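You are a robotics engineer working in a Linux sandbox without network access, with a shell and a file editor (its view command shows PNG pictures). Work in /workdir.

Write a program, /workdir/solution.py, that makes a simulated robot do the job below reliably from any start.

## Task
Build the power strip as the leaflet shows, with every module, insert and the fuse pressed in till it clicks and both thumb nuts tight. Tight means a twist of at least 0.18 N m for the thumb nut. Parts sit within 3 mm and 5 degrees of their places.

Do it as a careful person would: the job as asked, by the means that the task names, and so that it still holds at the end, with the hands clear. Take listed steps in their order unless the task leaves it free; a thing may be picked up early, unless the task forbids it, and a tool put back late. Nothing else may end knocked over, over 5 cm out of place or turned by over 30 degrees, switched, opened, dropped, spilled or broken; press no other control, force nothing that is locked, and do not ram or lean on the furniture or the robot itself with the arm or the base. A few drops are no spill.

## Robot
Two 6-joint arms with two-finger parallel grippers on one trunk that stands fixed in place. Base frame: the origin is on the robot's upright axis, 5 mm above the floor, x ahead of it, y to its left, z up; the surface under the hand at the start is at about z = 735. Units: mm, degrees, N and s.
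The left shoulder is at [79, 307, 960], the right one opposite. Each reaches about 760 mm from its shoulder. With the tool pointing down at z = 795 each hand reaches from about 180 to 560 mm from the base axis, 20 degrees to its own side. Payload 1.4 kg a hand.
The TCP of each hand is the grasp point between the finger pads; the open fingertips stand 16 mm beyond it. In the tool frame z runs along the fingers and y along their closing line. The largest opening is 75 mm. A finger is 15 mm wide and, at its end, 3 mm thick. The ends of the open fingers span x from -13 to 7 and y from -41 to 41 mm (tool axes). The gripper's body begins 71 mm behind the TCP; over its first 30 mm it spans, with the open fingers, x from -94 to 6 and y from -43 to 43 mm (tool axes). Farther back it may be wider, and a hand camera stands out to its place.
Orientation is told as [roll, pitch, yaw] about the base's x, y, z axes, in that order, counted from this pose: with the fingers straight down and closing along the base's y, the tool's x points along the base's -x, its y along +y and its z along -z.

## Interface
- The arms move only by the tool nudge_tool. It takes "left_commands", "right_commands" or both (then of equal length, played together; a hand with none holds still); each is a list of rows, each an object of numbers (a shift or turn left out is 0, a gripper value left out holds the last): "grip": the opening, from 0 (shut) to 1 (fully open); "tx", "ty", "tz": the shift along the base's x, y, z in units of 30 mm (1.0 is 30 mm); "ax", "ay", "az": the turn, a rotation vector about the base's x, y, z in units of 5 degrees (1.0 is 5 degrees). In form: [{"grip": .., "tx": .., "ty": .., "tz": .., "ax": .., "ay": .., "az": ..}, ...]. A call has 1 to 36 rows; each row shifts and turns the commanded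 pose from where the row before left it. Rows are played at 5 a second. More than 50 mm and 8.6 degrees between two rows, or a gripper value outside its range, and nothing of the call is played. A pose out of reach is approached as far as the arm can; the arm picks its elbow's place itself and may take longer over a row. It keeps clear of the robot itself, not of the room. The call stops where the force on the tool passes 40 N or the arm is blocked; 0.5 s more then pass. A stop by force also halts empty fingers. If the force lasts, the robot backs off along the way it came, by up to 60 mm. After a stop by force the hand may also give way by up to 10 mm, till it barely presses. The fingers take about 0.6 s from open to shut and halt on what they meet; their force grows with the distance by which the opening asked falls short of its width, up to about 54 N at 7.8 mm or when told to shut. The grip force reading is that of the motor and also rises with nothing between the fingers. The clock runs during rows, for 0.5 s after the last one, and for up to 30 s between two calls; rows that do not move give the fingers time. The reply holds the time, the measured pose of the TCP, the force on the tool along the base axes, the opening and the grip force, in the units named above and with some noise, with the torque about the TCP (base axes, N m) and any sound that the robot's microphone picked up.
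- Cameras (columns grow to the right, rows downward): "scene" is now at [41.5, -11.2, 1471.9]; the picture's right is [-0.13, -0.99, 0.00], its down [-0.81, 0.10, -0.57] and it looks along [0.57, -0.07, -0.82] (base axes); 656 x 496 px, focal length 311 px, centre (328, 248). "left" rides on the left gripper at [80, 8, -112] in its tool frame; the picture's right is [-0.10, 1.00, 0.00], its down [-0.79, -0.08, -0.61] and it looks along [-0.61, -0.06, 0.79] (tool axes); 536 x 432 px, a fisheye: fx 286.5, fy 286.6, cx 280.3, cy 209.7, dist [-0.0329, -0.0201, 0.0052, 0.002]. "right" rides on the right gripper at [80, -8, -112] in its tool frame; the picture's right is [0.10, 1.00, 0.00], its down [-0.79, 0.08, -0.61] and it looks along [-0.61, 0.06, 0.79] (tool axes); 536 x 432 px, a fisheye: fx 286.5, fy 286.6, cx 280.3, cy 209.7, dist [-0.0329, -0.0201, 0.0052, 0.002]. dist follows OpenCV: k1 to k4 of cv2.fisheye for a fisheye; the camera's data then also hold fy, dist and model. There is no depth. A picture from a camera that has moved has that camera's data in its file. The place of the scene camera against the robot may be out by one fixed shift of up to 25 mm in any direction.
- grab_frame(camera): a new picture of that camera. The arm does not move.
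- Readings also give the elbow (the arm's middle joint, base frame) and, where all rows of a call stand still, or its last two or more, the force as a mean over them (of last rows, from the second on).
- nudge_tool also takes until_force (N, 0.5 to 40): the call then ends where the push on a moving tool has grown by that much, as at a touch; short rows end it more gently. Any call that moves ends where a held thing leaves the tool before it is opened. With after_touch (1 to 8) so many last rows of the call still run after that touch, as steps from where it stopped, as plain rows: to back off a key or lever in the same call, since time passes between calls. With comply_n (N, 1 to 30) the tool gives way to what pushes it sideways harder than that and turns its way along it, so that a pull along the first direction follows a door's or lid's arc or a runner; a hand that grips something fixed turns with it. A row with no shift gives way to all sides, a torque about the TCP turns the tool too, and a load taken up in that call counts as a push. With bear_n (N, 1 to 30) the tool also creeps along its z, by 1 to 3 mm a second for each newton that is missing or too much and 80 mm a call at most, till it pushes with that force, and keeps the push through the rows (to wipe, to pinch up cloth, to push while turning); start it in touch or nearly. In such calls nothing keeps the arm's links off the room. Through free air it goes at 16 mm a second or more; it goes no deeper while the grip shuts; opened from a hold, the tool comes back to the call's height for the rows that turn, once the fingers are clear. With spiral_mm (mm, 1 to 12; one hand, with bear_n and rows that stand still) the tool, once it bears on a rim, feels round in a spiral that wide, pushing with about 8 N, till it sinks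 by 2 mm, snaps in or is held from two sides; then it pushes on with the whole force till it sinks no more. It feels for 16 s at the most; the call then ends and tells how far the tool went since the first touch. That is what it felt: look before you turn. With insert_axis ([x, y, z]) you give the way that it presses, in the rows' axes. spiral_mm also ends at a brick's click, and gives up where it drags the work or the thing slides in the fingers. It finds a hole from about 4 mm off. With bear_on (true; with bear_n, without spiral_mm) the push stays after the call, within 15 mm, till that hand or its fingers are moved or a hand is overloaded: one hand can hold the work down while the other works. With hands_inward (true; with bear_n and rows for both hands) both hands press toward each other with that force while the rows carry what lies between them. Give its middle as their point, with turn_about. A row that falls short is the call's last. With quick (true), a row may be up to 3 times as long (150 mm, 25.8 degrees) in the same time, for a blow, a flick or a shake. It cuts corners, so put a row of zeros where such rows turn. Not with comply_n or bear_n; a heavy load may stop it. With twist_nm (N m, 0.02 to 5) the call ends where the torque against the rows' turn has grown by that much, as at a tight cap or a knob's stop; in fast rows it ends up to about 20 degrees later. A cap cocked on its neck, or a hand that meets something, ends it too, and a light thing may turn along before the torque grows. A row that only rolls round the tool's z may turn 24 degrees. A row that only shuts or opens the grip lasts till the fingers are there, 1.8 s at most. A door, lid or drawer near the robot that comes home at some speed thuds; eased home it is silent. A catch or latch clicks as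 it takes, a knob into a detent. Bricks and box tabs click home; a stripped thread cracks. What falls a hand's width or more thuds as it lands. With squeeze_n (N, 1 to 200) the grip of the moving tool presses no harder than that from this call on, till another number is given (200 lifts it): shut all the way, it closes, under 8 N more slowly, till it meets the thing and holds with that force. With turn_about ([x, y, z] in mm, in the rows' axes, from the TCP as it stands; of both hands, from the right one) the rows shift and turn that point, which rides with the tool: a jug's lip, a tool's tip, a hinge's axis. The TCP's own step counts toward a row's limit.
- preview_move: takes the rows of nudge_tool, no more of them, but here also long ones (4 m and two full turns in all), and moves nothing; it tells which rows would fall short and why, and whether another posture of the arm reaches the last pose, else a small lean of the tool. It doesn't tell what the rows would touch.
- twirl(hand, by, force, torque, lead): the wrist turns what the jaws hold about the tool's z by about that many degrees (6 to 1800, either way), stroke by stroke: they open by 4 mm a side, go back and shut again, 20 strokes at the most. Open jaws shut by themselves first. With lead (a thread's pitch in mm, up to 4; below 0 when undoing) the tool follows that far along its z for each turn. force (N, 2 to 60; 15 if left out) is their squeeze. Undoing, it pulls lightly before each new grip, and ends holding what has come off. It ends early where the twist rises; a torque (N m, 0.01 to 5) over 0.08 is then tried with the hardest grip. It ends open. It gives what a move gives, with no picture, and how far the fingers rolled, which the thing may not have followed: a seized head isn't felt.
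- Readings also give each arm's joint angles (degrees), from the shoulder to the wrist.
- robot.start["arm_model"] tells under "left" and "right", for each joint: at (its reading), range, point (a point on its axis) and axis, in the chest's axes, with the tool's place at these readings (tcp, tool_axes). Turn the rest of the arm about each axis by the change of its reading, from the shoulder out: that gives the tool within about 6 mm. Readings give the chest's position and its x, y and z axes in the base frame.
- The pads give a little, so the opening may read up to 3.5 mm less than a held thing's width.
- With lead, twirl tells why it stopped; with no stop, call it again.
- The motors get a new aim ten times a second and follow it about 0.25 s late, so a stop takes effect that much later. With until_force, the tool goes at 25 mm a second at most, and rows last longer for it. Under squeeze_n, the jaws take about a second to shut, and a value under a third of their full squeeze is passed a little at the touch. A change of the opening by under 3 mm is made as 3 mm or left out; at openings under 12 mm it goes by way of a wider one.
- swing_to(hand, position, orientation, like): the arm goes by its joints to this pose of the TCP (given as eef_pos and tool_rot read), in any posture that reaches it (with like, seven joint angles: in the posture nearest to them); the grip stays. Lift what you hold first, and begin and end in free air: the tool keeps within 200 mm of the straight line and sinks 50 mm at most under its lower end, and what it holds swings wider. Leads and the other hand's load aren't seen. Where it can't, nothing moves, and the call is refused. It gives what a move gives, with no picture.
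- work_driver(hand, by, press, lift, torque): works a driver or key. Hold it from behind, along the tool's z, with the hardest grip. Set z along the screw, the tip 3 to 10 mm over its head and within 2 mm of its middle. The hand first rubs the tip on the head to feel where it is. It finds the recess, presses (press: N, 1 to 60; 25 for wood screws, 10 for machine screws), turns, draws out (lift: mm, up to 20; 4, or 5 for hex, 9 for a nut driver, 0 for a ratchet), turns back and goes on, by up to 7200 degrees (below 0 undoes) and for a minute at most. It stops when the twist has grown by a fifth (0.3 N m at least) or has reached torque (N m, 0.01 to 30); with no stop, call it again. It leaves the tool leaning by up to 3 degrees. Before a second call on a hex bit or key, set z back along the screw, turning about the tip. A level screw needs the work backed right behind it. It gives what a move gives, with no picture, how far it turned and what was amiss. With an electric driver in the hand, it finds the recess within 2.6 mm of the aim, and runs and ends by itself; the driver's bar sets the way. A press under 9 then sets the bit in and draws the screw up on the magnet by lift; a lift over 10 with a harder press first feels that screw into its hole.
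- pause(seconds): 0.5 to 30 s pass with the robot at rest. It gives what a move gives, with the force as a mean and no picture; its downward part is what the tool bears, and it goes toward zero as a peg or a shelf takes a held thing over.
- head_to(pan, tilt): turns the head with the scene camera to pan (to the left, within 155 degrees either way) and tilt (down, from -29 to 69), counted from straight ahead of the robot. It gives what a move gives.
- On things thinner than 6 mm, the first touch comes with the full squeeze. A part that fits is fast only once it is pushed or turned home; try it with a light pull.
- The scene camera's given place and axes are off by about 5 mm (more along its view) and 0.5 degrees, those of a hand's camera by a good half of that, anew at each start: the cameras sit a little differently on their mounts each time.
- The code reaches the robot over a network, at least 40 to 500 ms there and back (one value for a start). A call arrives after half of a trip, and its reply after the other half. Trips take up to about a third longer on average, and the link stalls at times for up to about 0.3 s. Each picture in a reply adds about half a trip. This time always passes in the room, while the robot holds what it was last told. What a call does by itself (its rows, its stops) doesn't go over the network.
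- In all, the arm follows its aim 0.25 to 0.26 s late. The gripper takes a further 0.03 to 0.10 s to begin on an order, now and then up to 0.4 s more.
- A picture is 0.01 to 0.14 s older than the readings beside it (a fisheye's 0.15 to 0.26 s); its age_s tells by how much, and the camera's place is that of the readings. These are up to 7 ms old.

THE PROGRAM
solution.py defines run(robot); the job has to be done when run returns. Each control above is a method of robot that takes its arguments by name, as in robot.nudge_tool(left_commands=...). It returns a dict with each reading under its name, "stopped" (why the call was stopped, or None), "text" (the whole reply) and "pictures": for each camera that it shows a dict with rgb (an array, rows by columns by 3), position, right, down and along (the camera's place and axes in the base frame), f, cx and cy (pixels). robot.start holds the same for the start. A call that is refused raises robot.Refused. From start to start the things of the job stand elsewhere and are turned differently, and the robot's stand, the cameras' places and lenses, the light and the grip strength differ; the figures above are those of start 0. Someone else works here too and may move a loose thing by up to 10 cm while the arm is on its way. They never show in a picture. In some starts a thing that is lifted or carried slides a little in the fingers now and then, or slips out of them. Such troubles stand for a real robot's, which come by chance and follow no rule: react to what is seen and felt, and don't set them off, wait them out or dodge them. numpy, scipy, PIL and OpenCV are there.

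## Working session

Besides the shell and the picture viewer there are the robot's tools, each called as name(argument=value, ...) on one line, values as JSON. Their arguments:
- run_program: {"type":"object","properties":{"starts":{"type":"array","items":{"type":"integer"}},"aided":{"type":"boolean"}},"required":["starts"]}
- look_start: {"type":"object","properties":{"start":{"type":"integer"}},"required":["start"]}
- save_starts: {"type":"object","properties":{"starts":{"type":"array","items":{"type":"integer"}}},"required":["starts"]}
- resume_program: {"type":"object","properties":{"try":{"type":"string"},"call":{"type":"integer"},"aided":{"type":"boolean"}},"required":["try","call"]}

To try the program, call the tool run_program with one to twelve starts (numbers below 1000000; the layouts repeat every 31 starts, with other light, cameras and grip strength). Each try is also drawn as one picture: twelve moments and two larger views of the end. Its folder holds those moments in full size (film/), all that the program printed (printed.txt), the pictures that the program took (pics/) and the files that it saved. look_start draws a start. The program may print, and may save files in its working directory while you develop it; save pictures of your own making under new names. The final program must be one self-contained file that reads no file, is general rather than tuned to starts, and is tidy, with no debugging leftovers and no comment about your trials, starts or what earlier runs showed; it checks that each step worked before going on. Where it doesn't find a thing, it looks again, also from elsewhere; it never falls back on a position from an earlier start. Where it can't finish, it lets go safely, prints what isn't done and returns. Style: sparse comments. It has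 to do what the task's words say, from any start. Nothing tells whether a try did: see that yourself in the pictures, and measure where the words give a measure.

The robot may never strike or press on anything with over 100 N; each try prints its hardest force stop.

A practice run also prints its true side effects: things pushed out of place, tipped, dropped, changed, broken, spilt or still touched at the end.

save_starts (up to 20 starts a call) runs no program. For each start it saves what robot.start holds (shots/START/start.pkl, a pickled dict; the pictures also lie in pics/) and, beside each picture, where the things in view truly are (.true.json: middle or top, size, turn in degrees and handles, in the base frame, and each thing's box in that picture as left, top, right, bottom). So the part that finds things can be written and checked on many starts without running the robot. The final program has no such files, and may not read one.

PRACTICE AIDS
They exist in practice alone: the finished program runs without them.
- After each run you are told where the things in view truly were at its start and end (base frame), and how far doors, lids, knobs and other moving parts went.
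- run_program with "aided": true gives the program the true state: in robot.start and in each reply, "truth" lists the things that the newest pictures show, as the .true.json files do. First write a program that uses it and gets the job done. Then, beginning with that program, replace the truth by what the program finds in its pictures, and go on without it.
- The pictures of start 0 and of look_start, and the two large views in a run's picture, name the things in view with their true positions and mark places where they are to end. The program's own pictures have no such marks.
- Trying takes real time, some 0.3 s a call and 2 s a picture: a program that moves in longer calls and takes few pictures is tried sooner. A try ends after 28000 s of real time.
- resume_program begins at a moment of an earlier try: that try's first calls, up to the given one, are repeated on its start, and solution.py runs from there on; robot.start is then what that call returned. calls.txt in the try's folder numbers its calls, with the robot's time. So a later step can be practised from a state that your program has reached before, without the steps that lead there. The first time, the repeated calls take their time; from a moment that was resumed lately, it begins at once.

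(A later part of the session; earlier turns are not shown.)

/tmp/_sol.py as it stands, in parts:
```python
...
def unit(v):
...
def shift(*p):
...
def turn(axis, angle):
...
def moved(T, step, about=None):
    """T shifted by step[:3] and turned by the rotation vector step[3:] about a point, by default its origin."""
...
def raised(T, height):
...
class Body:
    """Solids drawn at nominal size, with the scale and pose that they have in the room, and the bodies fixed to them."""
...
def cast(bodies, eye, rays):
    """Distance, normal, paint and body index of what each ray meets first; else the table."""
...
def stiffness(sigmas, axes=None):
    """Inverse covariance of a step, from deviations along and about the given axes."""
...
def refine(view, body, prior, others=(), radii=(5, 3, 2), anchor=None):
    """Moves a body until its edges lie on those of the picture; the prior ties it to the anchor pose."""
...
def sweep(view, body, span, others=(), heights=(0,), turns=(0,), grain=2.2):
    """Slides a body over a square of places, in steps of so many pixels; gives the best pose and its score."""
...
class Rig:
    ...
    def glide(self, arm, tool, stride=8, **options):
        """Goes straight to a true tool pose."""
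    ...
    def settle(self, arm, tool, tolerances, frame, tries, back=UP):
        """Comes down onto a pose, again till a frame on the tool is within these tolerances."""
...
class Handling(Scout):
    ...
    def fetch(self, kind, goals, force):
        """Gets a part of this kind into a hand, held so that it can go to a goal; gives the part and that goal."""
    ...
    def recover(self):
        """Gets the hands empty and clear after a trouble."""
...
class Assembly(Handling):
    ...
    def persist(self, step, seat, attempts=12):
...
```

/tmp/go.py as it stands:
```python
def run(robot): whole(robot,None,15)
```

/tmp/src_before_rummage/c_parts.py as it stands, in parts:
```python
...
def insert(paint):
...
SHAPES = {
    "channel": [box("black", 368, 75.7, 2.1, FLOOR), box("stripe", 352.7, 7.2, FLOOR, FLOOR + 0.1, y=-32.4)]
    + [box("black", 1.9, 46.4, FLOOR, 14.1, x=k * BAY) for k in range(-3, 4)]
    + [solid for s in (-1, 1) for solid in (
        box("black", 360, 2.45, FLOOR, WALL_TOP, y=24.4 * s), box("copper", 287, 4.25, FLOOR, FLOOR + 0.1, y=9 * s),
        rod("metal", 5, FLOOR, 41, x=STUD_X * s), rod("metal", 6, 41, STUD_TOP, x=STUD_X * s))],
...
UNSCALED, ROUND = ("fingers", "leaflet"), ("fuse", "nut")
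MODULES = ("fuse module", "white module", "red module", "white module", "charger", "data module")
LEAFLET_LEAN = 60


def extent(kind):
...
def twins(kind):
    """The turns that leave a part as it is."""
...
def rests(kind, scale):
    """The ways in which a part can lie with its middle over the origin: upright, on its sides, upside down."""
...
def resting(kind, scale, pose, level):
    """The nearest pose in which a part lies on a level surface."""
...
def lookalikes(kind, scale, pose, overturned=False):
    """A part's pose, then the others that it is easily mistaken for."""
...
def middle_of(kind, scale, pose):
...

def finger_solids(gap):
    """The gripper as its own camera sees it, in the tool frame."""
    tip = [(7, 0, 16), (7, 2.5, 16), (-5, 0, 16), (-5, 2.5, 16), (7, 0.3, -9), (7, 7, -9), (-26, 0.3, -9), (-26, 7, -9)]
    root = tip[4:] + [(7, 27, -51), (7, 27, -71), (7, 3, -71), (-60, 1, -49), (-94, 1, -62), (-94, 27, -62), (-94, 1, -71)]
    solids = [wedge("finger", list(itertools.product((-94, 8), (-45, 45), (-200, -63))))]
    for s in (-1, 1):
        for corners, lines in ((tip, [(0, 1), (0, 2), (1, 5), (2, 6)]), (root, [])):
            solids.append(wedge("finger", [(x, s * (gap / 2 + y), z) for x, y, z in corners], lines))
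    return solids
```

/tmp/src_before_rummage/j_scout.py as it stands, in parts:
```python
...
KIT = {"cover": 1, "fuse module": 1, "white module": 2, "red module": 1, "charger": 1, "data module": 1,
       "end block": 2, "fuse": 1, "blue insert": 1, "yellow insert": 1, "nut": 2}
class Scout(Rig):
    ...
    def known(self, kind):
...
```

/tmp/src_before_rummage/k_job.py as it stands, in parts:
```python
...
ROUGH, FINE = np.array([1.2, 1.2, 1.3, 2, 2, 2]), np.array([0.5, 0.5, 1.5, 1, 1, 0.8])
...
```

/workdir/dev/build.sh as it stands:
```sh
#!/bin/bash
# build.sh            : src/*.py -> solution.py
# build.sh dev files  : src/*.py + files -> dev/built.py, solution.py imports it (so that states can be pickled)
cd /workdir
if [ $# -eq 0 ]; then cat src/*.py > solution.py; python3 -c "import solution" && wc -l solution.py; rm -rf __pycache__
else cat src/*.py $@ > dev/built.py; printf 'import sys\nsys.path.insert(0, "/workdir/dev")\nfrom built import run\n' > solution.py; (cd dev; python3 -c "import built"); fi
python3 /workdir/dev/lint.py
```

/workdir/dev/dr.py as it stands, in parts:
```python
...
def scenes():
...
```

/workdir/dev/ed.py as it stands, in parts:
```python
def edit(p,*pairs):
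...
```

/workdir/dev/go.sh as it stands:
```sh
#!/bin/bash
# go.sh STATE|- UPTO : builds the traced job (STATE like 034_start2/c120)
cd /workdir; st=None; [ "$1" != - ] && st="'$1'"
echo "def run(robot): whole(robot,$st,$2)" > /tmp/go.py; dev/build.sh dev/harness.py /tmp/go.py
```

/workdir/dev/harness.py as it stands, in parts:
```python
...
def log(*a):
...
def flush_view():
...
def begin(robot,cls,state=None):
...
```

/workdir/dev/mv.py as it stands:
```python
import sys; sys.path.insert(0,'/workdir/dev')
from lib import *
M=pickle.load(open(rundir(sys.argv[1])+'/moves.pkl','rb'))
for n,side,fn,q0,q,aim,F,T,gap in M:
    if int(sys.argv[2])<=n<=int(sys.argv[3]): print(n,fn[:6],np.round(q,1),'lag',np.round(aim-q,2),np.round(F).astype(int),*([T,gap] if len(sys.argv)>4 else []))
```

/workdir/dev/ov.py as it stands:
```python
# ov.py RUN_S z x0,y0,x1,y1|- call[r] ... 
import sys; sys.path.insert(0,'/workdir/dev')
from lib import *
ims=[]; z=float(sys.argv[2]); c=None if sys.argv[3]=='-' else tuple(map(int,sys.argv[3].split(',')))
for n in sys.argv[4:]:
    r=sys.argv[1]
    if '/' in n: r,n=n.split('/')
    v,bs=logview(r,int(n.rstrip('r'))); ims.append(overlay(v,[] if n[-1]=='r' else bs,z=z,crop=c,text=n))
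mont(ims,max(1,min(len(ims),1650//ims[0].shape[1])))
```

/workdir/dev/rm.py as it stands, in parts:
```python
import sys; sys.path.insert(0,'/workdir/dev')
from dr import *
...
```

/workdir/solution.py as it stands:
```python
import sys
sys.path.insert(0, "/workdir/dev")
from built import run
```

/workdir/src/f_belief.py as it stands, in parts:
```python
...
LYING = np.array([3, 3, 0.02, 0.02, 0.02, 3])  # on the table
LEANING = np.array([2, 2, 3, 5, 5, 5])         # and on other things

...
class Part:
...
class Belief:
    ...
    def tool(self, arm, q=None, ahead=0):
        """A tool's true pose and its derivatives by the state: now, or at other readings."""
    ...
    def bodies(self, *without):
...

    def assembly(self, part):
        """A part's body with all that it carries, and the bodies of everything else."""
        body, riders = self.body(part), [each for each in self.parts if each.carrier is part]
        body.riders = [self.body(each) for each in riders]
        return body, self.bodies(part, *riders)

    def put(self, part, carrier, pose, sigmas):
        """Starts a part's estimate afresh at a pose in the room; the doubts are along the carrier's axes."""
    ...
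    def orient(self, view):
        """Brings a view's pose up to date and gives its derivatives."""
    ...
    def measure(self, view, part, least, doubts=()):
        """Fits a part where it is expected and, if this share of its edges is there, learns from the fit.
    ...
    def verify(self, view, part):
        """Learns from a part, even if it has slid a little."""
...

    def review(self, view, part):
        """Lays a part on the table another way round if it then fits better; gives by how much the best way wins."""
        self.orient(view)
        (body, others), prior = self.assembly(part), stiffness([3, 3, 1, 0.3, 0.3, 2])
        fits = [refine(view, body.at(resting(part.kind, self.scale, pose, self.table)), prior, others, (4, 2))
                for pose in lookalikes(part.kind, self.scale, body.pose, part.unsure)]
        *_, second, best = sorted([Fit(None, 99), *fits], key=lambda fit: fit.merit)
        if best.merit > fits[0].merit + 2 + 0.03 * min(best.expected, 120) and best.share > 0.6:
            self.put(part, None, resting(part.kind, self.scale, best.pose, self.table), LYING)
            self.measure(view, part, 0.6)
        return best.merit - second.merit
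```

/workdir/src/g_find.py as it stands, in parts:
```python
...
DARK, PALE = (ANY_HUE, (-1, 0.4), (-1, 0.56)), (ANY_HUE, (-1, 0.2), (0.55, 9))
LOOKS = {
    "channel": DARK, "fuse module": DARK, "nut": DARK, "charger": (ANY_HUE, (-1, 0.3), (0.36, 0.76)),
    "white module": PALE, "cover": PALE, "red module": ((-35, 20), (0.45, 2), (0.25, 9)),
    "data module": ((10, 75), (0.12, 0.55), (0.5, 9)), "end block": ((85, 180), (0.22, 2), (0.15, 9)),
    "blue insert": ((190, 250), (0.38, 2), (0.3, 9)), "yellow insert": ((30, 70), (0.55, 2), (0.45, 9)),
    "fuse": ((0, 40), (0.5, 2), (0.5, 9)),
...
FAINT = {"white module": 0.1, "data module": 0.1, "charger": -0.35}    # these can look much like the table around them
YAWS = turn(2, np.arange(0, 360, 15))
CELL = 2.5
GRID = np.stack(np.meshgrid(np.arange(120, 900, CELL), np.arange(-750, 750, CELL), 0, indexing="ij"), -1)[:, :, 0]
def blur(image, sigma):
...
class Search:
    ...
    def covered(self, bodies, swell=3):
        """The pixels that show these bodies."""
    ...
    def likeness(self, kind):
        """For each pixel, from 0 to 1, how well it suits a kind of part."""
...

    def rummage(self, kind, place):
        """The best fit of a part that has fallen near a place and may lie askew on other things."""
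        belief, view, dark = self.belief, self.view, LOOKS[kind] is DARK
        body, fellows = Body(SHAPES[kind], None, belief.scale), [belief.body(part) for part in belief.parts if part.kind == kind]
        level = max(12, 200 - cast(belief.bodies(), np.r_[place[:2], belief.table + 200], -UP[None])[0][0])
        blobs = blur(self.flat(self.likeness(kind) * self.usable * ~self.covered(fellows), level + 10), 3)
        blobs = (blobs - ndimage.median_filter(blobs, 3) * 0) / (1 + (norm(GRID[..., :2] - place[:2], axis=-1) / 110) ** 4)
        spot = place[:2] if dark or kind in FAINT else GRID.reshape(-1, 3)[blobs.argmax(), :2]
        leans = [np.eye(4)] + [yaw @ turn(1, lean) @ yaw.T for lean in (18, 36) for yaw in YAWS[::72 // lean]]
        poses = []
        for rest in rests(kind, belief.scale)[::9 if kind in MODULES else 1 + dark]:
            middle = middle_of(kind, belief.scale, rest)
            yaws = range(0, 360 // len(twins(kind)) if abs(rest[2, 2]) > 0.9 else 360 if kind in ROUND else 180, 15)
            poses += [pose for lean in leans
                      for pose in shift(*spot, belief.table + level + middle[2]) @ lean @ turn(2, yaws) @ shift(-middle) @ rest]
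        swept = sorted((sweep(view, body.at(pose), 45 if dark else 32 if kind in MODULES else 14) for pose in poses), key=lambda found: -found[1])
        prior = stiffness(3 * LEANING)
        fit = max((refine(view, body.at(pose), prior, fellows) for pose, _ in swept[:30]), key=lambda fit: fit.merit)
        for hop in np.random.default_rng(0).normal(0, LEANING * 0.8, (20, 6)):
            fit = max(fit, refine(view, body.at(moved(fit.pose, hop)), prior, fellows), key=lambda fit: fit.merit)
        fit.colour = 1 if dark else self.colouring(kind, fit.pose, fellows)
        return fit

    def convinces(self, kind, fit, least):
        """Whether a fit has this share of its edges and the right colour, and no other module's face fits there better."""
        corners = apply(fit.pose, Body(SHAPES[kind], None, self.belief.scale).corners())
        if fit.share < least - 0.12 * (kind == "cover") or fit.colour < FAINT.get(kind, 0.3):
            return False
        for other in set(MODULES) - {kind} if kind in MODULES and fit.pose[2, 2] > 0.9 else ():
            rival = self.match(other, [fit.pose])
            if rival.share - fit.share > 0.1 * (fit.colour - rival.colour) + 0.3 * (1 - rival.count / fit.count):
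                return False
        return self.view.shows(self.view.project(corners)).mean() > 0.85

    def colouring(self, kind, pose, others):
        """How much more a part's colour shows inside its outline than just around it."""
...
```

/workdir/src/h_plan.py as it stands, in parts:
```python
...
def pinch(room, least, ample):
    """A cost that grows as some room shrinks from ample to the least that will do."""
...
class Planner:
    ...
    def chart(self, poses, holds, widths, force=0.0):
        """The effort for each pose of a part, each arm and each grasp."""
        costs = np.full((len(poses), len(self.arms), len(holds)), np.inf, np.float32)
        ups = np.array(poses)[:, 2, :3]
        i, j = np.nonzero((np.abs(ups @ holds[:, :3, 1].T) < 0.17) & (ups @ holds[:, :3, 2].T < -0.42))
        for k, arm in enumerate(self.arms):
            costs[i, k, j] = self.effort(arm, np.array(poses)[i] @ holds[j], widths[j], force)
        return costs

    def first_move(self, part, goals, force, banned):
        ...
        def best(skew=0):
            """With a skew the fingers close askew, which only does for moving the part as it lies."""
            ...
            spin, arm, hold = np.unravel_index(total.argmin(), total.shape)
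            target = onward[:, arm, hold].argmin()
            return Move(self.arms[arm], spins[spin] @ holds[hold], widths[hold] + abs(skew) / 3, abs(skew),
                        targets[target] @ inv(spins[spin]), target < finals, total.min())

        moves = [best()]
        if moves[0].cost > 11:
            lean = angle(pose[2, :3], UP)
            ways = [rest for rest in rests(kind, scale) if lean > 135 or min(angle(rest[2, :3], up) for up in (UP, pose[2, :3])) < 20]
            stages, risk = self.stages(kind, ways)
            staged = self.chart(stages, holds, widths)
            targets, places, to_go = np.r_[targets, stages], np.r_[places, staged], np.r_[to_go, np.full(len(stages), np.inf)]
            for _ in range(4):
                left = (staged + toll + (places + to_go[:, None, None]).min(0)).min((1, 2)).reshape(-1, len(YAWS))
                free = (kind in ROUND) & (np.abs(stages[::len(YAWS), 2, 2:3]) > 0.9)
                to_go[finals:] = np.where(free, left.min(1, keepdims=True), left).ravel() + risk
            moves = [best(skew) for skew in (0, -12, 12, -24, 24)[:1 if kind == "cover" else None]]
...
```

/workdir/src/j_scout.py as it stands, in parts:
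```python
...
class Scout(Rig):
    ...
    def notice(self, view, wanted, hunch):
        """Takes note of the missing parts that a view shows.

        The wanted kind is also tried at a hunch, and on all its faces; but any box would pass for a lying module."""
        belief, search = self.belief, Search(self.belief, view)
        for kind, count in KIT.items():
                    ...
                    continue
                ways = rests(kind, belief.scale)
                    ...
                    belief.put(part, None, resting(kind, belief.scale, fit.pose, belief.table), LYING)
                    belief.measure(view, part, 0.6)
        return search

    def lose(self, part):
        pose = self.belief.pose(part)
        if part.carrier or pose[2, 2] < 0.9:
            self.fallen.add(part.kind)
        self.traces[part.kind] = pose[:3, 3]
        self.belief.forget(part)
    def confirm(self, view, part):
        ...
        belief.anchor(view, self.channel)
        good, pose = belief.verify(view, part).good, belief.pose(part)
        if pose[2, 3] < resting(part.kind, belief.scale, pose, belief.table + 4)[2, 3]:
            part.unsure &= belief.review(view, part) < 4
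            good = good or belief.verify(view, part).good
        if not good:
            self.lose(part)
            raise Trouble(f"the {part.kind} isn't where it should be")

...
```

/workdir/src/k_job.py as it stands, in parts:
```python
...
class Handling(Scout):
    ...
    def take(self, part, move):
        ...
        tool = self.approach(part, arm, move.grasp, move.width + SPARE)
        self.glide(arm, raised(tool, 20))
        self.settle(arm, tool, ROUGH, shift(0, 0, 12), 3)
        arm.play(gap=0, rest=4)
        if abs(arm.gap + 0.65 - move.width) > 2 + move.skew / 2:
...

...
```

```bash
cd /workdir && export OMP_NUM_THREADS=1 && cat > /tmp/e.py <<'E'
import sys; sys.path.insert(0,'/workdir/dev')
from ed import edit
edit('src/g_find.py',
('    def rummage(','    def convinces('), '''    def rummage(self, kind, place):
        """The best fit of a part that has fallen near a place and may lie askew on other things."""
        belief, view, dark = self.belief, self.view, LOOKS[kind] is DARK
        body, others = Body(SHAPES[kind], None, belief.scale), belief.bodies()
        fellows = [other for other in others if other.solids is body.solids]
        level, span = max(12, 200 - cast(others, np.r_[place[:2], belief.table + 200], -UP[None])[0][0]), 45 if kind == "nut" else 33
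        if not dark and kind not in FAINT:
            blobs = blur(self.flat(self.likeness(kind) * self.usable * ~self.covered(fellows), level + 10), 3)
            blobs /= 1 + (norm(GRID[..., :2] - place[:2], axis=-1) / 110) ** 4
            place, span = GRID.reshape(-1, 3)[blobs.argmax()], extent(kind).max() / 2
        poses = shift(*place[:2], belief.table + level) @ tumbles(kind, belief.scale)
        swept = sorted((sweep(view, body.at(pose), span) for pose in poses), key=lambda found: -found[1])
        swept = [pose for pose, _ in swept if not belief.occupied(middle_of(kind, belief.scale, pose))][:30] or poses[:1]
        prior = stiffness(2 * LEANING)
        fit, start = max(((refine(view, body.at(pose), prior, others), pose) for pose in swept), key=lambda pair: pair[0].merit)
        for hop in np.random.default_rng(0).normal(0, 0.6 * LEANING, (20, 6)):
            fit = max(fit, refine(view, body.at(moved(fit.pose, hop)), prior, others, anchor=start), key=lambda fit: fit.merit)
        fit.colour = 1 if dark or kind in FAINT else self.colouring(kind, fit.pose, fellows)
        return fit

''','YAWS = turn(2, np.arange(0, 360, 15))\n','')
edit('src/c_parts.py','def finger_solids(','''def tumbles(kind, scale):
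    """The ways in which a part can lie askew over the origin, a module with its face up."""
    leans = [np.eye(4)] + [yaw @ turn(1, lean) @ yaw.T for lean in (18, 36) for yaw in YAWS[::72 // lean]]
    poses = []
    for rest in rests(kind, scale)[:1 if kind in MODULES else None:1 + (kind == "nut")]:
        middle = shift(middle_of(kind, scale, rest))
        yaws = YAWS[:len(YAWS) // (len(twins(kind)) if abs(rest[2, 2]) > 0.9 else 1 if kind in ROUND else 2)]
        poses += [middle @ lean @ yaws @ inv(middle) @ rest for lean in leans]
    return np.concatenate(poses)


def finger_solids(''','LEAFLET_LEAN = 60\n','LEAFLET_LEAN = 60\nYAWS = turn(2, np.arange(0, 360, 15))\n')
edit('src/f_belief.py','np.array([2, 2, 3, 5, 5, 5])         #','np.array([3, 3, 6, 7, 7, 6])         #',
'    def assembly(self','''    def occupied(self, point):
        """Whether a point lies well inside one of the small parts."""
        return any(norm(middle_of(part.kind, self.scale, self.pose(part)) - point) < extent(part.kind).min() / 2
                   for part in self.parts if extent(part.kind).max() < 100)

    def assembly(self''',
('    def review(',None),'''    def review(self, view, part):
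        """Turns a loose part another way round if it then fits better; gives by how much the best way wins."""
        self.orient(view)
        body, others = self.assembly(part)
        flat = body.pose[2, 3] < resting(part.kind, self.scale, body.pose, self.table + 4)[2, 3]

        def laid(pose):
            return resting(part.kind, self.scale, pose, self.table) if flat else pose

        fits = [refine(view, body.at(laid(pose)), stiffness([3, 3, 1, 0.3, 0.3, 2]), others, (4, 2))
                for pose in lookalikes(part.kind, self.scale, body.pose, part.unsure)]
        *_, second, best = sorted([Fit(None, 99), *fits], key=lambda fit: fit.merit)
        if best.merit > fits[0].merit + 2 + 0.03 * min(best.expected, 120) and best.share > 0.6:
            self.put(part, None, laid(best.pose), LYING if flat else LEANING / 2)
            self.measure(view, part, 0.6)
        return best.merit - second.merit


''')
edit('src/j_scout.py',
'''        good, pose = belief.verify(view, part).good, belief.pose(part)
        if pose[2, 3] < resting(part.kind, belief.scale, pose, belief.table + 4)[2, 3]:
            part.unsure &= belief.review(view, part) < 4
            good = good or belief.verify(view, part).good
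        if not good:
''','''        good = belief.verify(view, part).good
        part.unsure &= belief.review(view, part) < 4
        if not good and not belief.verify(view, part).good:
''',
'''                    belief.measure(view, part, 0.6)
        return search
''','''                    belief.measure(view, part, 0.6)
        if wanted in self.fallen and len(self.known(wanted)) < KIT[wanted]:
            fit = search.rummage(wanted, hunch)
            if fit.count > 20 and search.convinces(wanted, fit, 0.8):
                belief.put(Part(wanted, unsure=True), None, fit.pose, LEANING)
                belief.measure(view, belief.parts[-1], 0.6)
        return search
''')
edit('src/h_plan.py',
'''        i, j = np.nonzero((np.abs(ups @ holds[:, :3, 1].T) < 0.17) & (ups @ holds[:, :3, 2].T < -0.42))
''','''        slopes = np.abs(ups @ holds[:, :3, 1].T)
        i, j = np.nonzero((slopes < 0.6) & (ups @ holds[:, :3, 2].T < -0.42))
''','holds[j], widths[j], force)\n','holds[j], widths[j], force) + pinch(-slopes[i, j], -0.6, -0.1) * 3\n',
'for up in (UP, pose[2, :3])) < 20]','for up in (UP, pose[2, :3])) < 45]')
edit('src/k_job.py','''        self.glide(arm, raised(tool, 20))
        self.settle(arm, tool, ROUGH, shift(0, 0, 12), 3)
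''','''        back = unit(UP - tool[2, 1] * tool[:3, 1])
        self.glide(arm, shift(20 * back) @ tool)
        self.settle(arm, tool, ROUGH, shift(0, 0, 12), 3, back)
''')
E
python3 /tmp/e.py; sed -i 's/f,0.75)/f,0.8)/' dev/rm.py
(python3 dev/rm.py 0 > /tmp/o0 2>&1 &) ; python3 dev/rm.py 1; sleep 8; cat /tmp/o0
```

```text
33 96 data module True share 0.97 n 210 col 1.00 err [5. 2. 0.] tilt 30 30 h 38 from trace 18 10s
33 121 white module True share 0.96 n 173 col 1.00 err [ 5.  0. -2.] tilt 11 11 h 37 from trace 11 6s
33 143 fuse module True share 0.86 n 115 col 1.00 err [ 6.  1. -2.] tilt 39 39 h 30 from trace 22 5s
33 171 blue insert True share 0.89 n 42 col 0.91 err [3. 1. 7.] tilt 69 90 h 15 from trace 45 7s
36 93 fuse module False share 0.77 n 107 col 1.00 err [26. 27.  2.] tilt 33 0 h 35 from trace 10 5s
36 118 white module True share 0.94 n 177 col 1.00 err [10. -2. -1.] tilt 23 24 h 32 from trace 5 7s
36 142 data module True share 0.95 n 111 col 1.00 err [10.  2. -2.] tilt 39 40 h 25 from trace 15 11s
36 164 nut True share 0.88 n 22 col 1.00 err [11.  1. -4.] tilt 12 0 h 25 from trace 11 1s
37 93 charger False share 0.52 n 71 col 1.00 err [ 86. -66.   3.] tilt 29 90 h 22 from trace 96 5s
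37 119 end block True share 0.88 n 98 col 0.81 err [-1.  0.  3.] tilt 8 180 h 14 from trace 47 9s
37 140 white module True share 0.94 n 98 col 1.00 err [ 1.  0. -3.] tilt 39 38 h 25 from trace 15 6s
37 164 nut True share 0.82 n 24 col 1.00 err [4. 0. 5.] tilt 35 152 h 16 from trace 31 1s
43 137 white module True share 0.91 n 208 col 1.00 err [ 3.  1. -2.] tilt 13 12 h 39 from trace 7 7s
43 160 data module False share 0.31 n 34 col 1.00 err [ 124. -418.  742.] tilt 18 90 h -715 from trace 394 10s
43 184 nut False share 0.60 n 16 col 1.00 err [-32.  50. -10.] tilt 35 158 h 29 from trace 35 1s
46 101 data module True share 0.98 n 176 col 1.00 err [ 2. -1. -2.] tilt 14 13 h 36 from trace 5 11s
46 127 fuse module True share 0.86 n 85 col 1.00 err [ 1. -2. -4.] tilt 29 28 h 37 from trace 13 5s
46 149 white module True share 0.96 n 105 col 1.00 err [-1. -3. -3.] tilt 39 40 h 29 from trace 23 6s
46 179 fuse False share 0.79 n 39 col 0.97 err [ 2. -2.  3.] tilt 79 81 h 16 from trace 40 3s
33 94 data module True share 0.97 n 220 col 1.00 err [ 6.  2. -1.] tilt 30 30 h 38 from trace 18 10s
33 119 white module True share 0.84 n 210 col 1.00 err [5. 1. 0.] tilt 15 11 h 37 from trace 11 6s
33 141 fuse module True share 0.94 n 150 col 1.00 err [ 6.  2. -3.] tilt 40 39 h 30 from trace 22 5s
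33 168 blue insert True share 0.92 n 48 col 0.96 err [4. 1. 1.] tilt 81 90 h 15 from trace 45 6s
36 91 fuse module False share 0.61 n 68 col 1.00 err [ 17.  23. -10.] tilt 36 0 h 35 from trace 10 5s
36 115 white module True share 0.96 n 171 col 1.00 err [10. -2. -2.] tilt 23 24 h 32 from trace 5 7s
36 139 data module True share 0.96 n 107 col 1.00 err [10.  1. -3.] tilt 40 40 h 25 from trace 15 11s
36 162 nut True share 0.81 n 28 col 1.00 err [10. -2.  6.] tilt 26 0 h 25 from trace 11 1s
37 91 charger False share 0.61 n 88 col 1.00 err [ 67. -74.   5.] tilt 35 90 h 22 from trace 96 5s
37 117 end block True share 0.96 n 80 col 0.79 err [ 0.  1. -3.] tilt 2 180 h 14 from trace 47 9s
37 138 white module True share 0.96 n 110 col 1.00 err [ 0.  1. -1.] tilt 38 38 h 25 from trace 15 6s
37 162 nut True share 0.96 n 24 col 1.00 err [ 2.  1. -2.] tilt 155 152 h 16 from trace 31 1s
43 135 white module True share 0.95 n 174 col 1.00 err [ 3. -0. -3.] tilt 12 12 h 39 from trace 7 7s
43 158 data module False share 0.35 n 47 col 1.00 err [ 121. -402.  751.] tilt 13 90 h -715 from trace 394 10s
43 181 nut True share 0.84 n 24 col 1.00 err [ 3.  1. -1.] tilt 159 158 h 29 from trace 35 1s
46 98 data module True share 0.98 n 167 col 1.00 err [ 3.  0. -1.] tilt 15 13 h 36 from trace 5 11s
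46 125 fuse module True share 0.82 n 65 col 1.00 err [ 2. -4. -4.] tilt 28 28 h 37 from trace 13 5s
46 147 white module True share 0.87 n 98 col 1.00 err [-1. -3. -2.] tilt 40 40 h 29 from trace 23 6s
46 177 fuse False share 0.80 n 41 col 0.84 err [ 2. -1.  3.] tilt 80 81 h 16 from trace 40 3s
```

```bash
cd /workdir && export OMP_NUM_THREADS=1 && sed -i 's/search.convinces(wanted, fit, 0.8)/search.convinces(wanted, fit, 0.78)/' src/j_scout.py && cat dev/harness.py && python3 - <<'E'
import sys; sys.path.insert(0,'/workdir/dev')
from dr import *
for i,(s,c,n,kind,job,v,t,T) in enumerate(scenes()):
    if i%3==0: print(s,c,n,kind,job.traces.keys(),job.fallen,len(job.known(kind)))
E
```

```text
# ======================= dev harness
import pickle, time, traceback, os, sys
np.set_printoptions(precision=2,suppress=True,linewidth=200)
KIND={'module channel':'channel','strip cover':'cover','charger module':'charger','thumb nut':'nut','fuse carrier':'fuse'}
LOGF=None; VIEWS=[]; TRUTH=[]
def fmt(x):
    if isinstance(x,(np.ndarray,list,tuple)): return '['+' '.join(fmt(v) for v in x)+']'
    if isinstance(x,(float,np.floating)): return '%.1f'%x
    if isinstance(x,Part): return x.kind
    if isinstance(x,Arm): return x.name
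    return str(x)
def log(*a):
    global LOGF
    LOGF=LOGF or open('log.txt','w'); print(*map(fmt,a),file=LOGF,flush=True)
class Proxy:
    def __init__(s,r,n=0): s.r=r; s.n=n; s.start=r.start; s.Refused=r.Refused; s.c=s.t=s.cs=0
    def __getattr__(s,k):
        def f(**kw):
            if time.time()-T0>LIMIT: raise RuntimeError('time limit')
            s.n+=1; c=time.process_time()-s.c; out=getattr(s.r,k)(**kw); s.c=time.process_time()
            rows=len(kw.get('left_commands',kw.get('right_commands',[]))); dt=out.get('t',s.t)-s.t; s.cs+=c
            if 't' in out:
                if s.t and dt-s.cs>rows/5+3.5: log('   !call',s.n,'slow',dt,'rows',rows,'cpu',s.cs)
                s.t=out['t']; s.cs=0
            if out.get('truth'): TRUTH[:]=out['truth']
            x={k:v for k,v in out.items() if v and not k.startswith(('left_','right_','chest','head','left joints','right joints')) and k not in('t','text','truth','pictures','stops so far') and not k.startswith('stopped in')}
            if x: log('   !call',s.n,k,x)
            return out
        return f
def flush_view():
    if VIEWS:
        pickle.dump(MOVES,open('moves.pkl','wb'))
        n,pic,view,ms,gap=VIEWS.pop(); os.makedirs('v',exist_ok=True)
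        pickle.dump(dict(pic={**pic,'rgb':cv2.imencode('.png',np.asarray(pic['rgb']))[1]},ms=ms,gap=gap),open(f'v/{n}.pkl','wb'))
_measure=Belief.measure
def measure(self,view,part,*a,**k):
    self.orient(view); P0=inv(view.pose)@self.pose(part); f=_measure(self,view,part,*a,**k)
    if f.expected and VIEWS and VIEWS[0][2] is view:
        self.orient(view); VIEWS[0][3].append((part.kind,self.pose(part),self.scale,view.pose,view.arm and self.tool(view.arm)[0],[(p.kind,self.pose(p)) for p in self.parts if p is not part]))
        log('     see',VIEWS[0][0],part.kind,'%.2f'%f.share,int(f.count),fmt(offset(P0,inv(view.pose)@self.pose(part))[:3]),'' if f.good else 'BAD')
    return f
Belief.measure=measure
_vinit=View.__init__
def vinit(self,picture,arm=None):
    _vinit(self,picture,arm)
    if ROBOT: flush_view(); VIEWS.append((ROBOT.n,{**picture,"arm":arm and (arm.name,arm.q,arm.aim)},self,[],arm and arm.gap))
View.__init__=vinit; ROBOT=None
def traced(cls,name,before=None,after=None):
    if not hasattr(cls,name): return
    f=getattr(cls,name)
    def g(self,*a,**k):
        n=ROBOT.n if ROBOT else 0
        if before and ROBOT: log(ROBOT.n,name,*before(self,*a,**k))
        out=f(self,*a,**k)
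        if after and ROBOT: log('  ',ROBOT.n,name,f'({ROBOT.n-n})',*after(self,out,*a,**k))
        return out
    setattr(cls,name,g)
_play=Arm.play; MOVES=[]
def play(self,*a,**k):
    q0=self.q; _play(self,*a,**k); MOVES.append((ROBOT.n,self.side,sys._getframe(2).f_code.co_name if sys._getframe(1).f_code.co_name=='follow' else sys._getframe(1).f_code.co_name,q0,self.q,self.aim,self.reply[self.name+'_force'],self.reply[self.name+'_ft_torque'],self.gap))
Arm.play=play
def lean(T): return angle(-T[:3,2],UP)*np.sign(-T[2,0] or 1)
traced(Rig,'settle',after=lambda s,o,arm,tool,tol,frame=np.eye(4),*a,**k:[offset(tool@frame,s.tool(arm)@frame)])
traced(Handling,'take',before=lambda s,p,m:[p,m.arm,'at',s.belief.pose(p)[:3,3],'w',m.width,'lean',lean(s.belief.pose(p)@m.grasp),'->',lean(m.target@m.grasp),m.target[:3,3],'final' if m.final else 'stage',m.cost],
   after=lambda s,o,p,m:['gap',m.arm.gap,'inhand',offset(np.eye(4),p.local@m.grasp)])
def truth_near(p):
    if TRUTH: t=min(TRUTH,key=lambda t:norm(np.array(t['centre'])-p)); return {k:v for k,v in t.items() if k!='size'}
def checkpoint(job,name):
    job.robot=None; pickle.dump(MOVES,open('moves.pkl','wb'))
    for a in job.arms: a.robot=None; a.reply={k:v for k,v in a.reply.items() if k not in('pictures','truth')}
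    pickle.dump((job,ROBOT.n),open(f'c{ROBOT.n}.pkl','wb')); log('== CHECKPOINT',ROBOT.n,name,'%.0fs'%(time.time()-T0),'cpu %.0f'%time.process_time()); job.robot=ROBOT
    for a in job.arms: a.robot=ROBOT
def begin(robot,cls,state=None):
    global ROBOT,T0
    ROBOT=Proxy(robot); T0=time.time()
    if not state: pickle.dump({**robot.start,'pictures':{k:{**p,'rgb':None} for k,p in robot.start['pictures'].items()}},open('start.pkl','wb')); return cls(ROBOT)
    state=[s for s in state.split(',') if s.split('/')[0].split('_')[1]==os.getcwd().split('_')[-1]] or [state]
    job,ROBOT.n=pickle.load(open(f'/workdir/runs/{state[0]}.pkl','rb')); job.robot=ROBOT; job.__class__=cls
    for a in job.arms: a.robot=ROBOT
    return job
def rel(job,part,goal): return offset(np.eye(4),inv(goal)@job.belief.pose(part))
traced(Assembly,'lower',after=lambda s,o,seat,p,g,d:[rel(s,p,s.home(seat,g))[:3]])
traced(Assembly,'press',after=lambda s,o,p,g,f,*y:['F%.0f'%f,rel(s,p,g)[:3]])
traced(Assembly,'wring',after=lambda s,o,seat,arm,p:[o,'idle',np.median(seat.twists or 0)*100,'now',arm.twist*100,'turns',seat.turns])
traced(Assembly,'spin',after=lambda s,o,seat,arm,p:[round(arm.twist*100)])
traced(Assembly,'stroke',after=lambda s,o,seat:[o[0],len(o[1])*7.5,lean(o[1][0])])
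traced(Handling,'fingertips',after=lambda s,o,*a:[float(o[0]),o[1],lean(o[2])])
traced(Handling,'draw_channel',after=lambda s,o:[o,s.belief.pose(s.channel)[:2,3]] if o else [])
traced(Handling,'lift',after=lambda s,o,p,h:[] if o else ['STUCK'])
traced(Handling,'recover',before=lambda s:[])
traced(Scout,'seek',before=lambda s,k,a:[k])
def tr(job,p):
    c=middle_of(p.kind,job.belief.scale,job.belief.pose(p)); t=truth_near(c)
    return [t['name'],np.array(t['centre'])-c,t['tilt']] if t else []
traced(Assembly,'admit',after=lambda s,o,seat:[rel(s,seat.part,s.home(seat,s.belief.pose(seat.part)))[2],*tr(s,seat.part)[1:]])
traced(Assembly,'gauge',after=lambda s,o,*a:[float(o)])
_id=Search.identify
def identify(self,kind,lead,rest):
    f=_id(self,kind,lead,rest); c=middle_of(kind,self.belief.scale,f.pose); t=truth_near(c)
    if ROBOT: print(ROBOT.n,kind,'%.2f %.2f %.2f n%d rest%.0f'%(lead[3],f.share,f.colour,f.expected,angle(rest[2,:3],UP)),fmt(c),t and (t['name'],round(norm(np.array(t['centre'])-c))),file=open('ident.txt','a'))
    return f
Search.identify=identify
_tinit=Trouble.__init__
def tinit(self,*a): _tinit(self,*a); log('TROUBLE',ROBOT.n,*a)
Trouble.__init__=tinit
def survey(job):
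    job.survey(); B=job.belief; log('survey table',B.table,'scale',B.scale*1000,'missing',[k for k,n in KIT.items() if len(job.known(k))<n]); job.overview()
    for p in B.parts[2:]:
        t=tr(job,p)
        if t and (norm(t[1])>12 or p.kind.split()[-1][:4] not in t[0]): log('  ??',p,B.pose(p)[:3,3],*t)
    checkpoint(job,'survey')
def whole(robot,state=None,upto=15):
    job=begin(robot,Assembly,state)
    try:
        if not state: survey(job)
        for seat in job.seats[:upto]:
            if not seat.done: job.persist(job.install,seat,ATTEMPTS); checkpoint(job,seat.kind)
        if upto>14: job.persist(job.tighten,job.seats[-2],ATTEMPTS)
    except Exception: log(traceback.format_exc())
    global LIMIT; LIMIT+=600
    try: checkpoint(job,'end'); job.withdraw()
    except Exception: log(traceback.format_exc())
    flush_view(); log('END',ROBOT.n,'%.0fs'%(time.time()-T0),'undone',[s.kind for s in job.seats[:upto] if not s.done])
ATTEMPTS=7; LIMIT=5000
33 91 94 data module dict_keys(['data module']) {'data module'} 0
33 117 119 white module dict_keys(['data module', 'white module']) {'white module', 'data module'} 1
33 139 141 fuse module dict_keys(['data module', 'white module', 'fuse module']) {'white module', 'fuse module', 'data module'} 0
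33 165 168 blue insert dict_keys(['data module', 'white module', 'fuse module', 'blue insert']) {'blue insert', 'white module', 'fuse module', 'data module'} 0
36 88 91 fuse module dict_keys(['fuse module']) {'fuse module'} 0
36 113 115 white module dict_keys(['fuse module', 'white module']) {'white module', 'fuse module'} 1
36 137 139 data module dict_keys(['fuse module', 'white module', 'data module']) {'data module', 'fuse module', 'white module'} 0
36 159 162 nut dict_keys(['fuse module', 'white module', 'data module', 'nut']) {'data module', 'fuse module', 'nut', 'white module'} 1
37 89 91 charger dict_keys(['charger']) {'charger'} 0
37 114 117 end block dict_keys(['charger', 'end block']) {'end block', 'charger'} 1
37 136 138 white module dict_keys(['charger', 'end block', 'white module']) {'white module', 'end block', 'charger'} 1
37 159 162 nut dict_keys(['charger', 'end block', 'white module', 'nut']) {'white module', 'end block', 'charger', 'nut'} 1
43 133 135 white module dict_keys(['end block', 'white module']) {'white module'} 1
43 156 158 data module dict_keys(['end block', 'white module', 'data module']) {'data module', 'white module'} 0
43 178 181 nut dict_keys(['end block', 'white module', 'data module', 'nut']) {'data module', 'white module', 'nut'} 1
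46 96 98 data module dict_keys(['data module']) {'data module'} 0
46 122 125 fuse module dict_keys(['data module', 'fuse module']) {'data module', 'fuse module'} 0
46 145 147 white module dict_keys(['data module', 'fuse module', 'white module']) {'white module', 'fuse module', 'data module'} 1
46 174 177 fuse dict_keys(['data module', 'fuse module', 'white module', 'fuse']) {'white module', 'fuse module', 'fuse', 'data module'} 0
```

```bash
cd /workdir && export OMP_NUM_THREADS=1 && cat > /tmp/t.py <<'E'
def run(robot):
    job=begin(robot,Assembly,'044_start33/c165,044_start46/c174,044_start36/c159,044_start37/c159')
    def step(seat):
        goals=[(raised(shift(job.belief.pose(job.channel)[:3,3]),10),0)]
        job.fetch(seat.kind,goals,0); job.recover()
    try:
        for kind in list(job.traces):
            try: job.persist(step,next(s for s in job.seats if s.kind==kind),3); log('OK',kind)
            except Trouble: log('FAILED',kind); job.recover()
    except Exception: log(traceback.format_exc())
    flush_view()
E
dev/build.sh dev/harness.py /tmp/t.py
```

```text
(no output)
```

resume_program(try="044_start33", call=165, aided=true)

```text
start 33: the program ran to its end; ended at 996 s after 174 calls; force stops 0; side effects: none; picture: runs/049_start33/film.png
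truly, at the start (base frame, mm): module channel middle [435.0, -65.0, 763.0], turned -92.0 degrees; end block middle [237.0, -70.0, 750.0], turned -121.0 degrees; end block middle [520.0, -215.0, 750.0], turned 8.0 degrees; strip cover middle [334.0, -71.0, 745.0], turned -92.0 degrees; fuse module middle [379.0, -460.0, 753.0], turned 89.0 degrees; mains module middle [416.0, 206.0, 753.0], turned 113.0 degrees; mains module middle [381.0, -365.0, 753.0], turned -127.0 degrees; mains module middle [574.0, -387.0, 753.0], turned -44.0 degrees; charger module middle [498.0, 366.0, 753.0], turned 141.0 degrees; data module middle [389.0, 335.0, 753.0], turned -58.0 degrees; data insert middle [520.0, 107.0, 741.0], turned -79.0 degrees; data insert middle [601.0, 238.0, 741.0], turned 22.0 degrees; fuse carrier middle [239.0, -279.0, 742.0], turned 123.0 degrees; thumb nut middle [513.0, -74.0, 741.0], turned 145.0 degrees; thumb nut middle [250.0, -221.0, 741.0], turned -104.0 degrees; fuse block middle [287.0, -398.0, 744.0], turned -93.0 degrees
truly, at the end (base frame, mm): module channel middle [435.0, -65.0, 763.0], turned -92.0 degrees; end block middle [233.0, -69.0, 750.0], turned -120.0 degrees; end block middle [520.0, -215.0, 750.0], turned 8.0 degrees; strip cover middle [332.0, -71.0, 745.0], turned -92.0 degrees; fuse module middle [542.0, -379.0, 753.0], turned 157.0 degrees; mains module middle [513.0, 258.0, 753.0], turned 158.0 degrees; mains module middle [381.0, -365.0, 753.0], turned -127.0 degrees; mains module middle [432.0, -184.0, 771.0], turned 5.0 degrees; charger module middle [498.0, 366.0, 753.0], turned 141.0 degrees; data module middle [485.0, -330.0, 753.0], turned -142.0 degrees; data insert middle [466.0, -411.0, 749.0], turned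 173.0 degrees; data insert middle [601.0, 238.0, 741.0], turned 22.0 degrees; fuse carrier middle [239.0, -279.0, 742.0], turned 123.0 degrees; thumb nut middle [513.0, -74.0, 741.0], turned 145.0 degrees; thumb nut middle [250.0, -221.0, 741.0], turned -104.0 degrees; fuse block middle [287.0, -398.0, 744.0], turned -93.0 degrees
fuse module: the fuse module isn't where it should be
fuse module: the fuse module isn't where it should be
blue insert: the blue insert isn't where it should be
```

```bash
cd /workdir; python3 dev/lg.py 049_33 | cut -c1-170
```

```text
 165 seek data
170 take data right at [465 71.5 754] w 50.8 lean 25.4 -> -6 [440 -64 743] final 7.8 @175 cha .70 1097 [-1 .7 .4] s2[-.5 .3 .1] gap 50.4 [-.5 -.1 0] 180 recover @189 cha 
197 take white left at [422 208 733] w 48.6 lean 18 -> 18 [440 -64 743] final 5.7 s1[.1 .5 -.3] gap 47.8 [-1.1 -.5 0] 205 recover s1[-2 .9 -1.8] OK white 221 seek fuse @2
TROUBLE 225 the fuse isn't where it should be 225 recover 232 seek fuse @236 cha .63 835 BAD @236 fus .37 51 BAD @236 fus .37 51 BAD
TROUBLE 236 the fuse isn't where it should be 236 recover 243 seek fuse
247 take fuse right at [374 -90.8 746] w 48.6 lean -12.6 -> 24 [440 -63.8 744] final 5.5 @249 cha .84 1131 [.5 -2.6 -1.4] s1[0 -.2 -.3] gap 48.1 [.1 -.5 .1] 253 recover s
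TROUBLE 300 the blue insert isn't where it should be 300 recover 307 seek blue insert
315 take blue insert right at [448 -34.2 749] w 15.8 lean 57.2 -> -30 [440 -63.8 744] final 14.8 s1[.9 -.6 .8] gap 15 [1.9 -.5 .6] 322 recover s1[-1.6 .2 -1.5] OK blue in
```

resume_program(try="044_start46", call=174, aided=true)

```text
start 46: the program ran to its end; ended at 852 s after 129 calls; force stops 0; side effects: none; picture: runs/050_start46/film.png
truly, at the start (base frame, mm): module channel middle [481.0, 46.0, 767.0], turned -96.0 degrees; end block middle [416.0, 438.0, 755.0], turned -75.0 degrees; end block middle [425.0, -189.0, 755.0], turned 27.0 degrees; strip cover middle [364.0, -10.0, 750.0], turned -97.0 degrees; fuse module middle [273.0, -70.0, 758.0], turned 121.0 degrees; mains module middle [578.0, 59.0, 758.0], turned -117.0 degrees; mains module middle [403.0, -366.0, 758.0], turned 146.0 degrees; mains module middle [513.0, -214.0, 758.0], turned 154.0 degrees; charger module middle [613.0, 338.0, 758.0], turned -180.0 degrees; data module middle [326.0, 457.0, 758.0], turned 1.0 degrees; data insert middle [478.0, 394.0, 747.0], turned 154.0 degrees; data insert middle [414.0, 256.0, 747.0], turned 158.0 degrees; fuse carrier middle [563.0, -69.0, 748.0], turned -74.0 degrees; thumb nut middle [449.0, 301.0, 747.0], turned -123.0 degrees; thumb nut middle [247.0, -216.0, 747.0], turned 30.0 degrees; fuse block middle [319.0, -326.0, 750.0], turned -96.0 degrees
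truly, at the end (base frame, mm): module channel middle [481.0, 45.0, 767.0], turned -96.0 degrees; end block middle [416.0, 438.0, 755.0], turned -75.0 degrees; end block middle [425.0, -189.0, 755.0], turned 27.0 degrees; strip cover middle [364.0, -10.0, 750.0], turned -97.0 degrees; fuse module middle [523.0, 293.0, 758.0], turned -6.0 degrees; mains module middle [356.0, 312.0, 758.0], turned -110.0 degrees; mains module middle [403.0, -366.0, 758.0], turned 146.0 degrees; mains module middle [301.0, -140.0, 767.0], turned 174.0 degrees; charger module middle [613.0, 338.0, 758.0], turned -180.0 degrees; data module middle [326.0, 231.0, 758.0], turned -21.0 degrees; data insert middle [478.0, 394.0, 747.0], turned 154.0 degrees; data insert middle [414.0, 256.0, 747.0], turned 158.0 degrees; fuse carrier middle [491.0, 83.0, 754.0], turned 90.0 degrees; thumb nut middle [449.0, 301.0, 747.0], turned -123.0 degrees; thumb nut middle [247.0, -216.0, 747.0], turned 30.0 degrees; visiting cards middle [303.0, -526.0, 749.0], turned 0.0 degrees
fuse: the fingers missed the fuse
fuse: the fingers missed the fuse
fuse: the fingers missed the fuse
```

```bash
cd /workdir; python3 dev/lg.py 050_46 | cut -c1-400;  V=1 python3 dev/lg.py 049_33 220 247 | cut -c1-700
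```

```text
 174 seek data
179 take data left at [508 162 755] w 45.9 lean 16.9 -> 12 [482 45 747] final 6.3 s1[-.8 .4 -.8] gap 44.9 [-1.4 -.5 .2] 185 recover s1[-1.4 .1 -.5] OK data 202 seek fuse @211 cha .73 781 [-1.3 .8 .1] @211 fus .78 103 [-1.4 3.7 -1.4]
211 take fuse left at [482 -78.2 755] w 45.8 lean 33.6 -> 12 [483 45.1 747] final 6.9 s3[-1.4 -.1 1.6] gap 45.1 [-.6 1.6 0] 221 recover s1[-2.1 .9 -.9] OK fuse
238 take white left at [580 55.2 738] w 47.8 lean 24 -> 24 [483 43.1 748] final 6.7 s2[-.3 -.5 -.5] gap 47 [-.7 -.7 -.2] 245 recover s1[-2.3 1 -.7] OK white 261 seek fuse
265 take fuse left at [509 78.1 749] w 17.8 lean 47.8 -> -30 [483 42.4 748] final 8.9 s3[-.4 -.6 1.1] !call 272 slow 6.2 rows 4
TROUBLE 272 the fingers missed the fuse 272 recover
279 take fuse right at [509 78.2 750] w 17.8 lean 47.6 -> -30 [483 42.7 748] final 9.3 @281 cha .73 1060 @281 fus .72 23 [1.5 .2 .1] s1[-.4 .5 -1] !call 284 slow 6.2 rows 4
TROUBLE 284 the fingers missed the fuse 284 recover
291 take fuse right at [509 79 749] w 17.8 lean 35.4 -> -42 [483 42.9 747] final 12.3 @293 fus .78 34 [.2 .6 -2.5] s1[.1 -.3 -.9] !call 296 slow 6.3 rows 4
TROUBLE 296 the fingers missed the fuse FAILED fuse 296 recover
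 @221 cha .82 453 @221 whi .90 125 [-1.4 1 1.4] OK white 221 seek fuse @223 cha .71 996 @223 fus .83 97 @225 cha .78 817 @225 fus .62 47 BAD @225 fus .62 47 BAD
TROUBLE 225 the fuse isn't where it should be 225 recover @232 cha .87 160 232 seek fuse @234 cha .78 1095 @234 fus .87 103 @236 cha .63 835 BAD @236 fus .37 51 BAD @236 fus .37 51 BAD
TROUBLE 236 the fuse isn't where it should be 236 recover @243 cha .85 156 243 seek fuse @245 cha .78 1092 [-1 -1 -.5] @245 fus .92 103 [-.9 .3 .8] @247 cha .81 1118 [-.6 -.1 -.1] @247 fus .95 129 [-.4 0 -.7]
247 take fuse right at [374 -90.8 746] w 48.6 lean -12.6 -> 24 [440 -63.8 744] final 5.5
```

```bash
cd /workdir && python3 dev/mv.py 50_46 268 297 | cut -c1-200 | awk 'NR%1==0' | grep -n "take" ; python3 dev/ov.py 50_46 2 150,40,410,300 267 281 293
```

```text
5:272 take [-35.4  36.5 121.1 -23.9 -25.3 -23.5] lag [-0.14  0.89  0.   -0.61  0.37 -0.69] [0 2 1]
13:284 take [50.6 60.9 69.4 19.5 37.7 47.1] lag [-0.19  0.68  0.71 -0.56 -0.06 -1.39] [-3  0  3]
21:296 take [48.3 66.7 52.7 39.8 29.  51.1] lag [-0.1   0.85  0.62 -0.38 -0.07 -0.94] [-2 -2  4]
```

View /tmp/a.png

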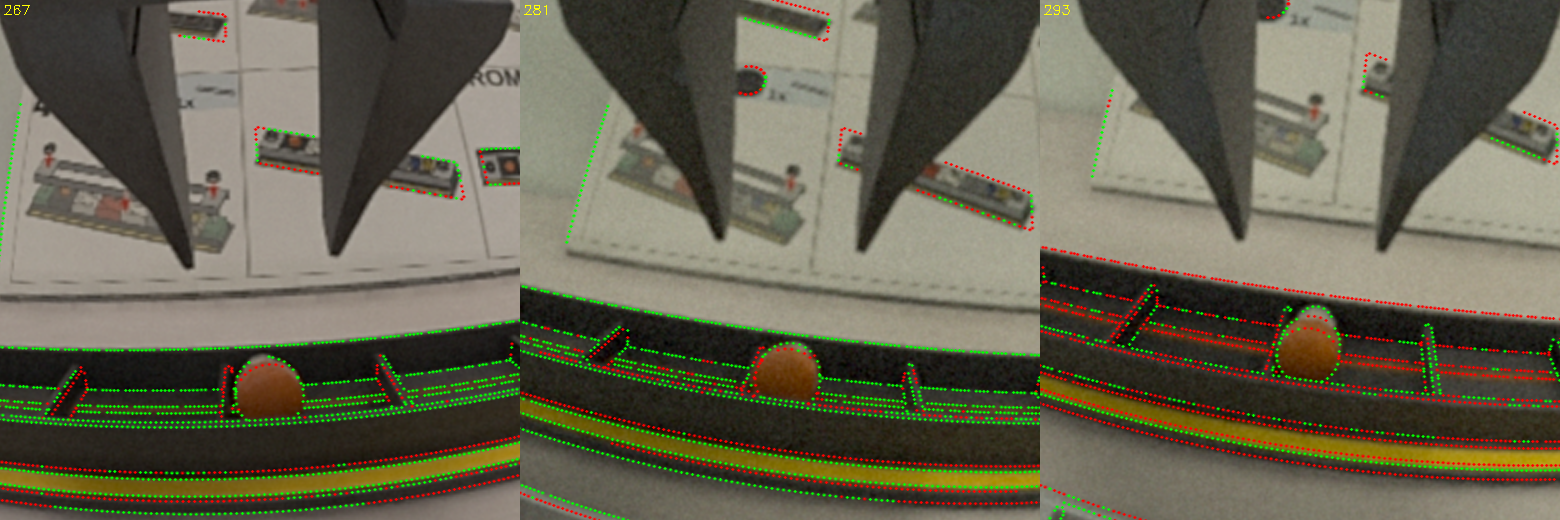

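```bash
cd /workdir && export OMP_NUM_THREADS=1 && dev/go.sh - 15; df -h /workdir | tail -1
```

```text
/dev/vda        252G  6.2G   76G   8% /
```

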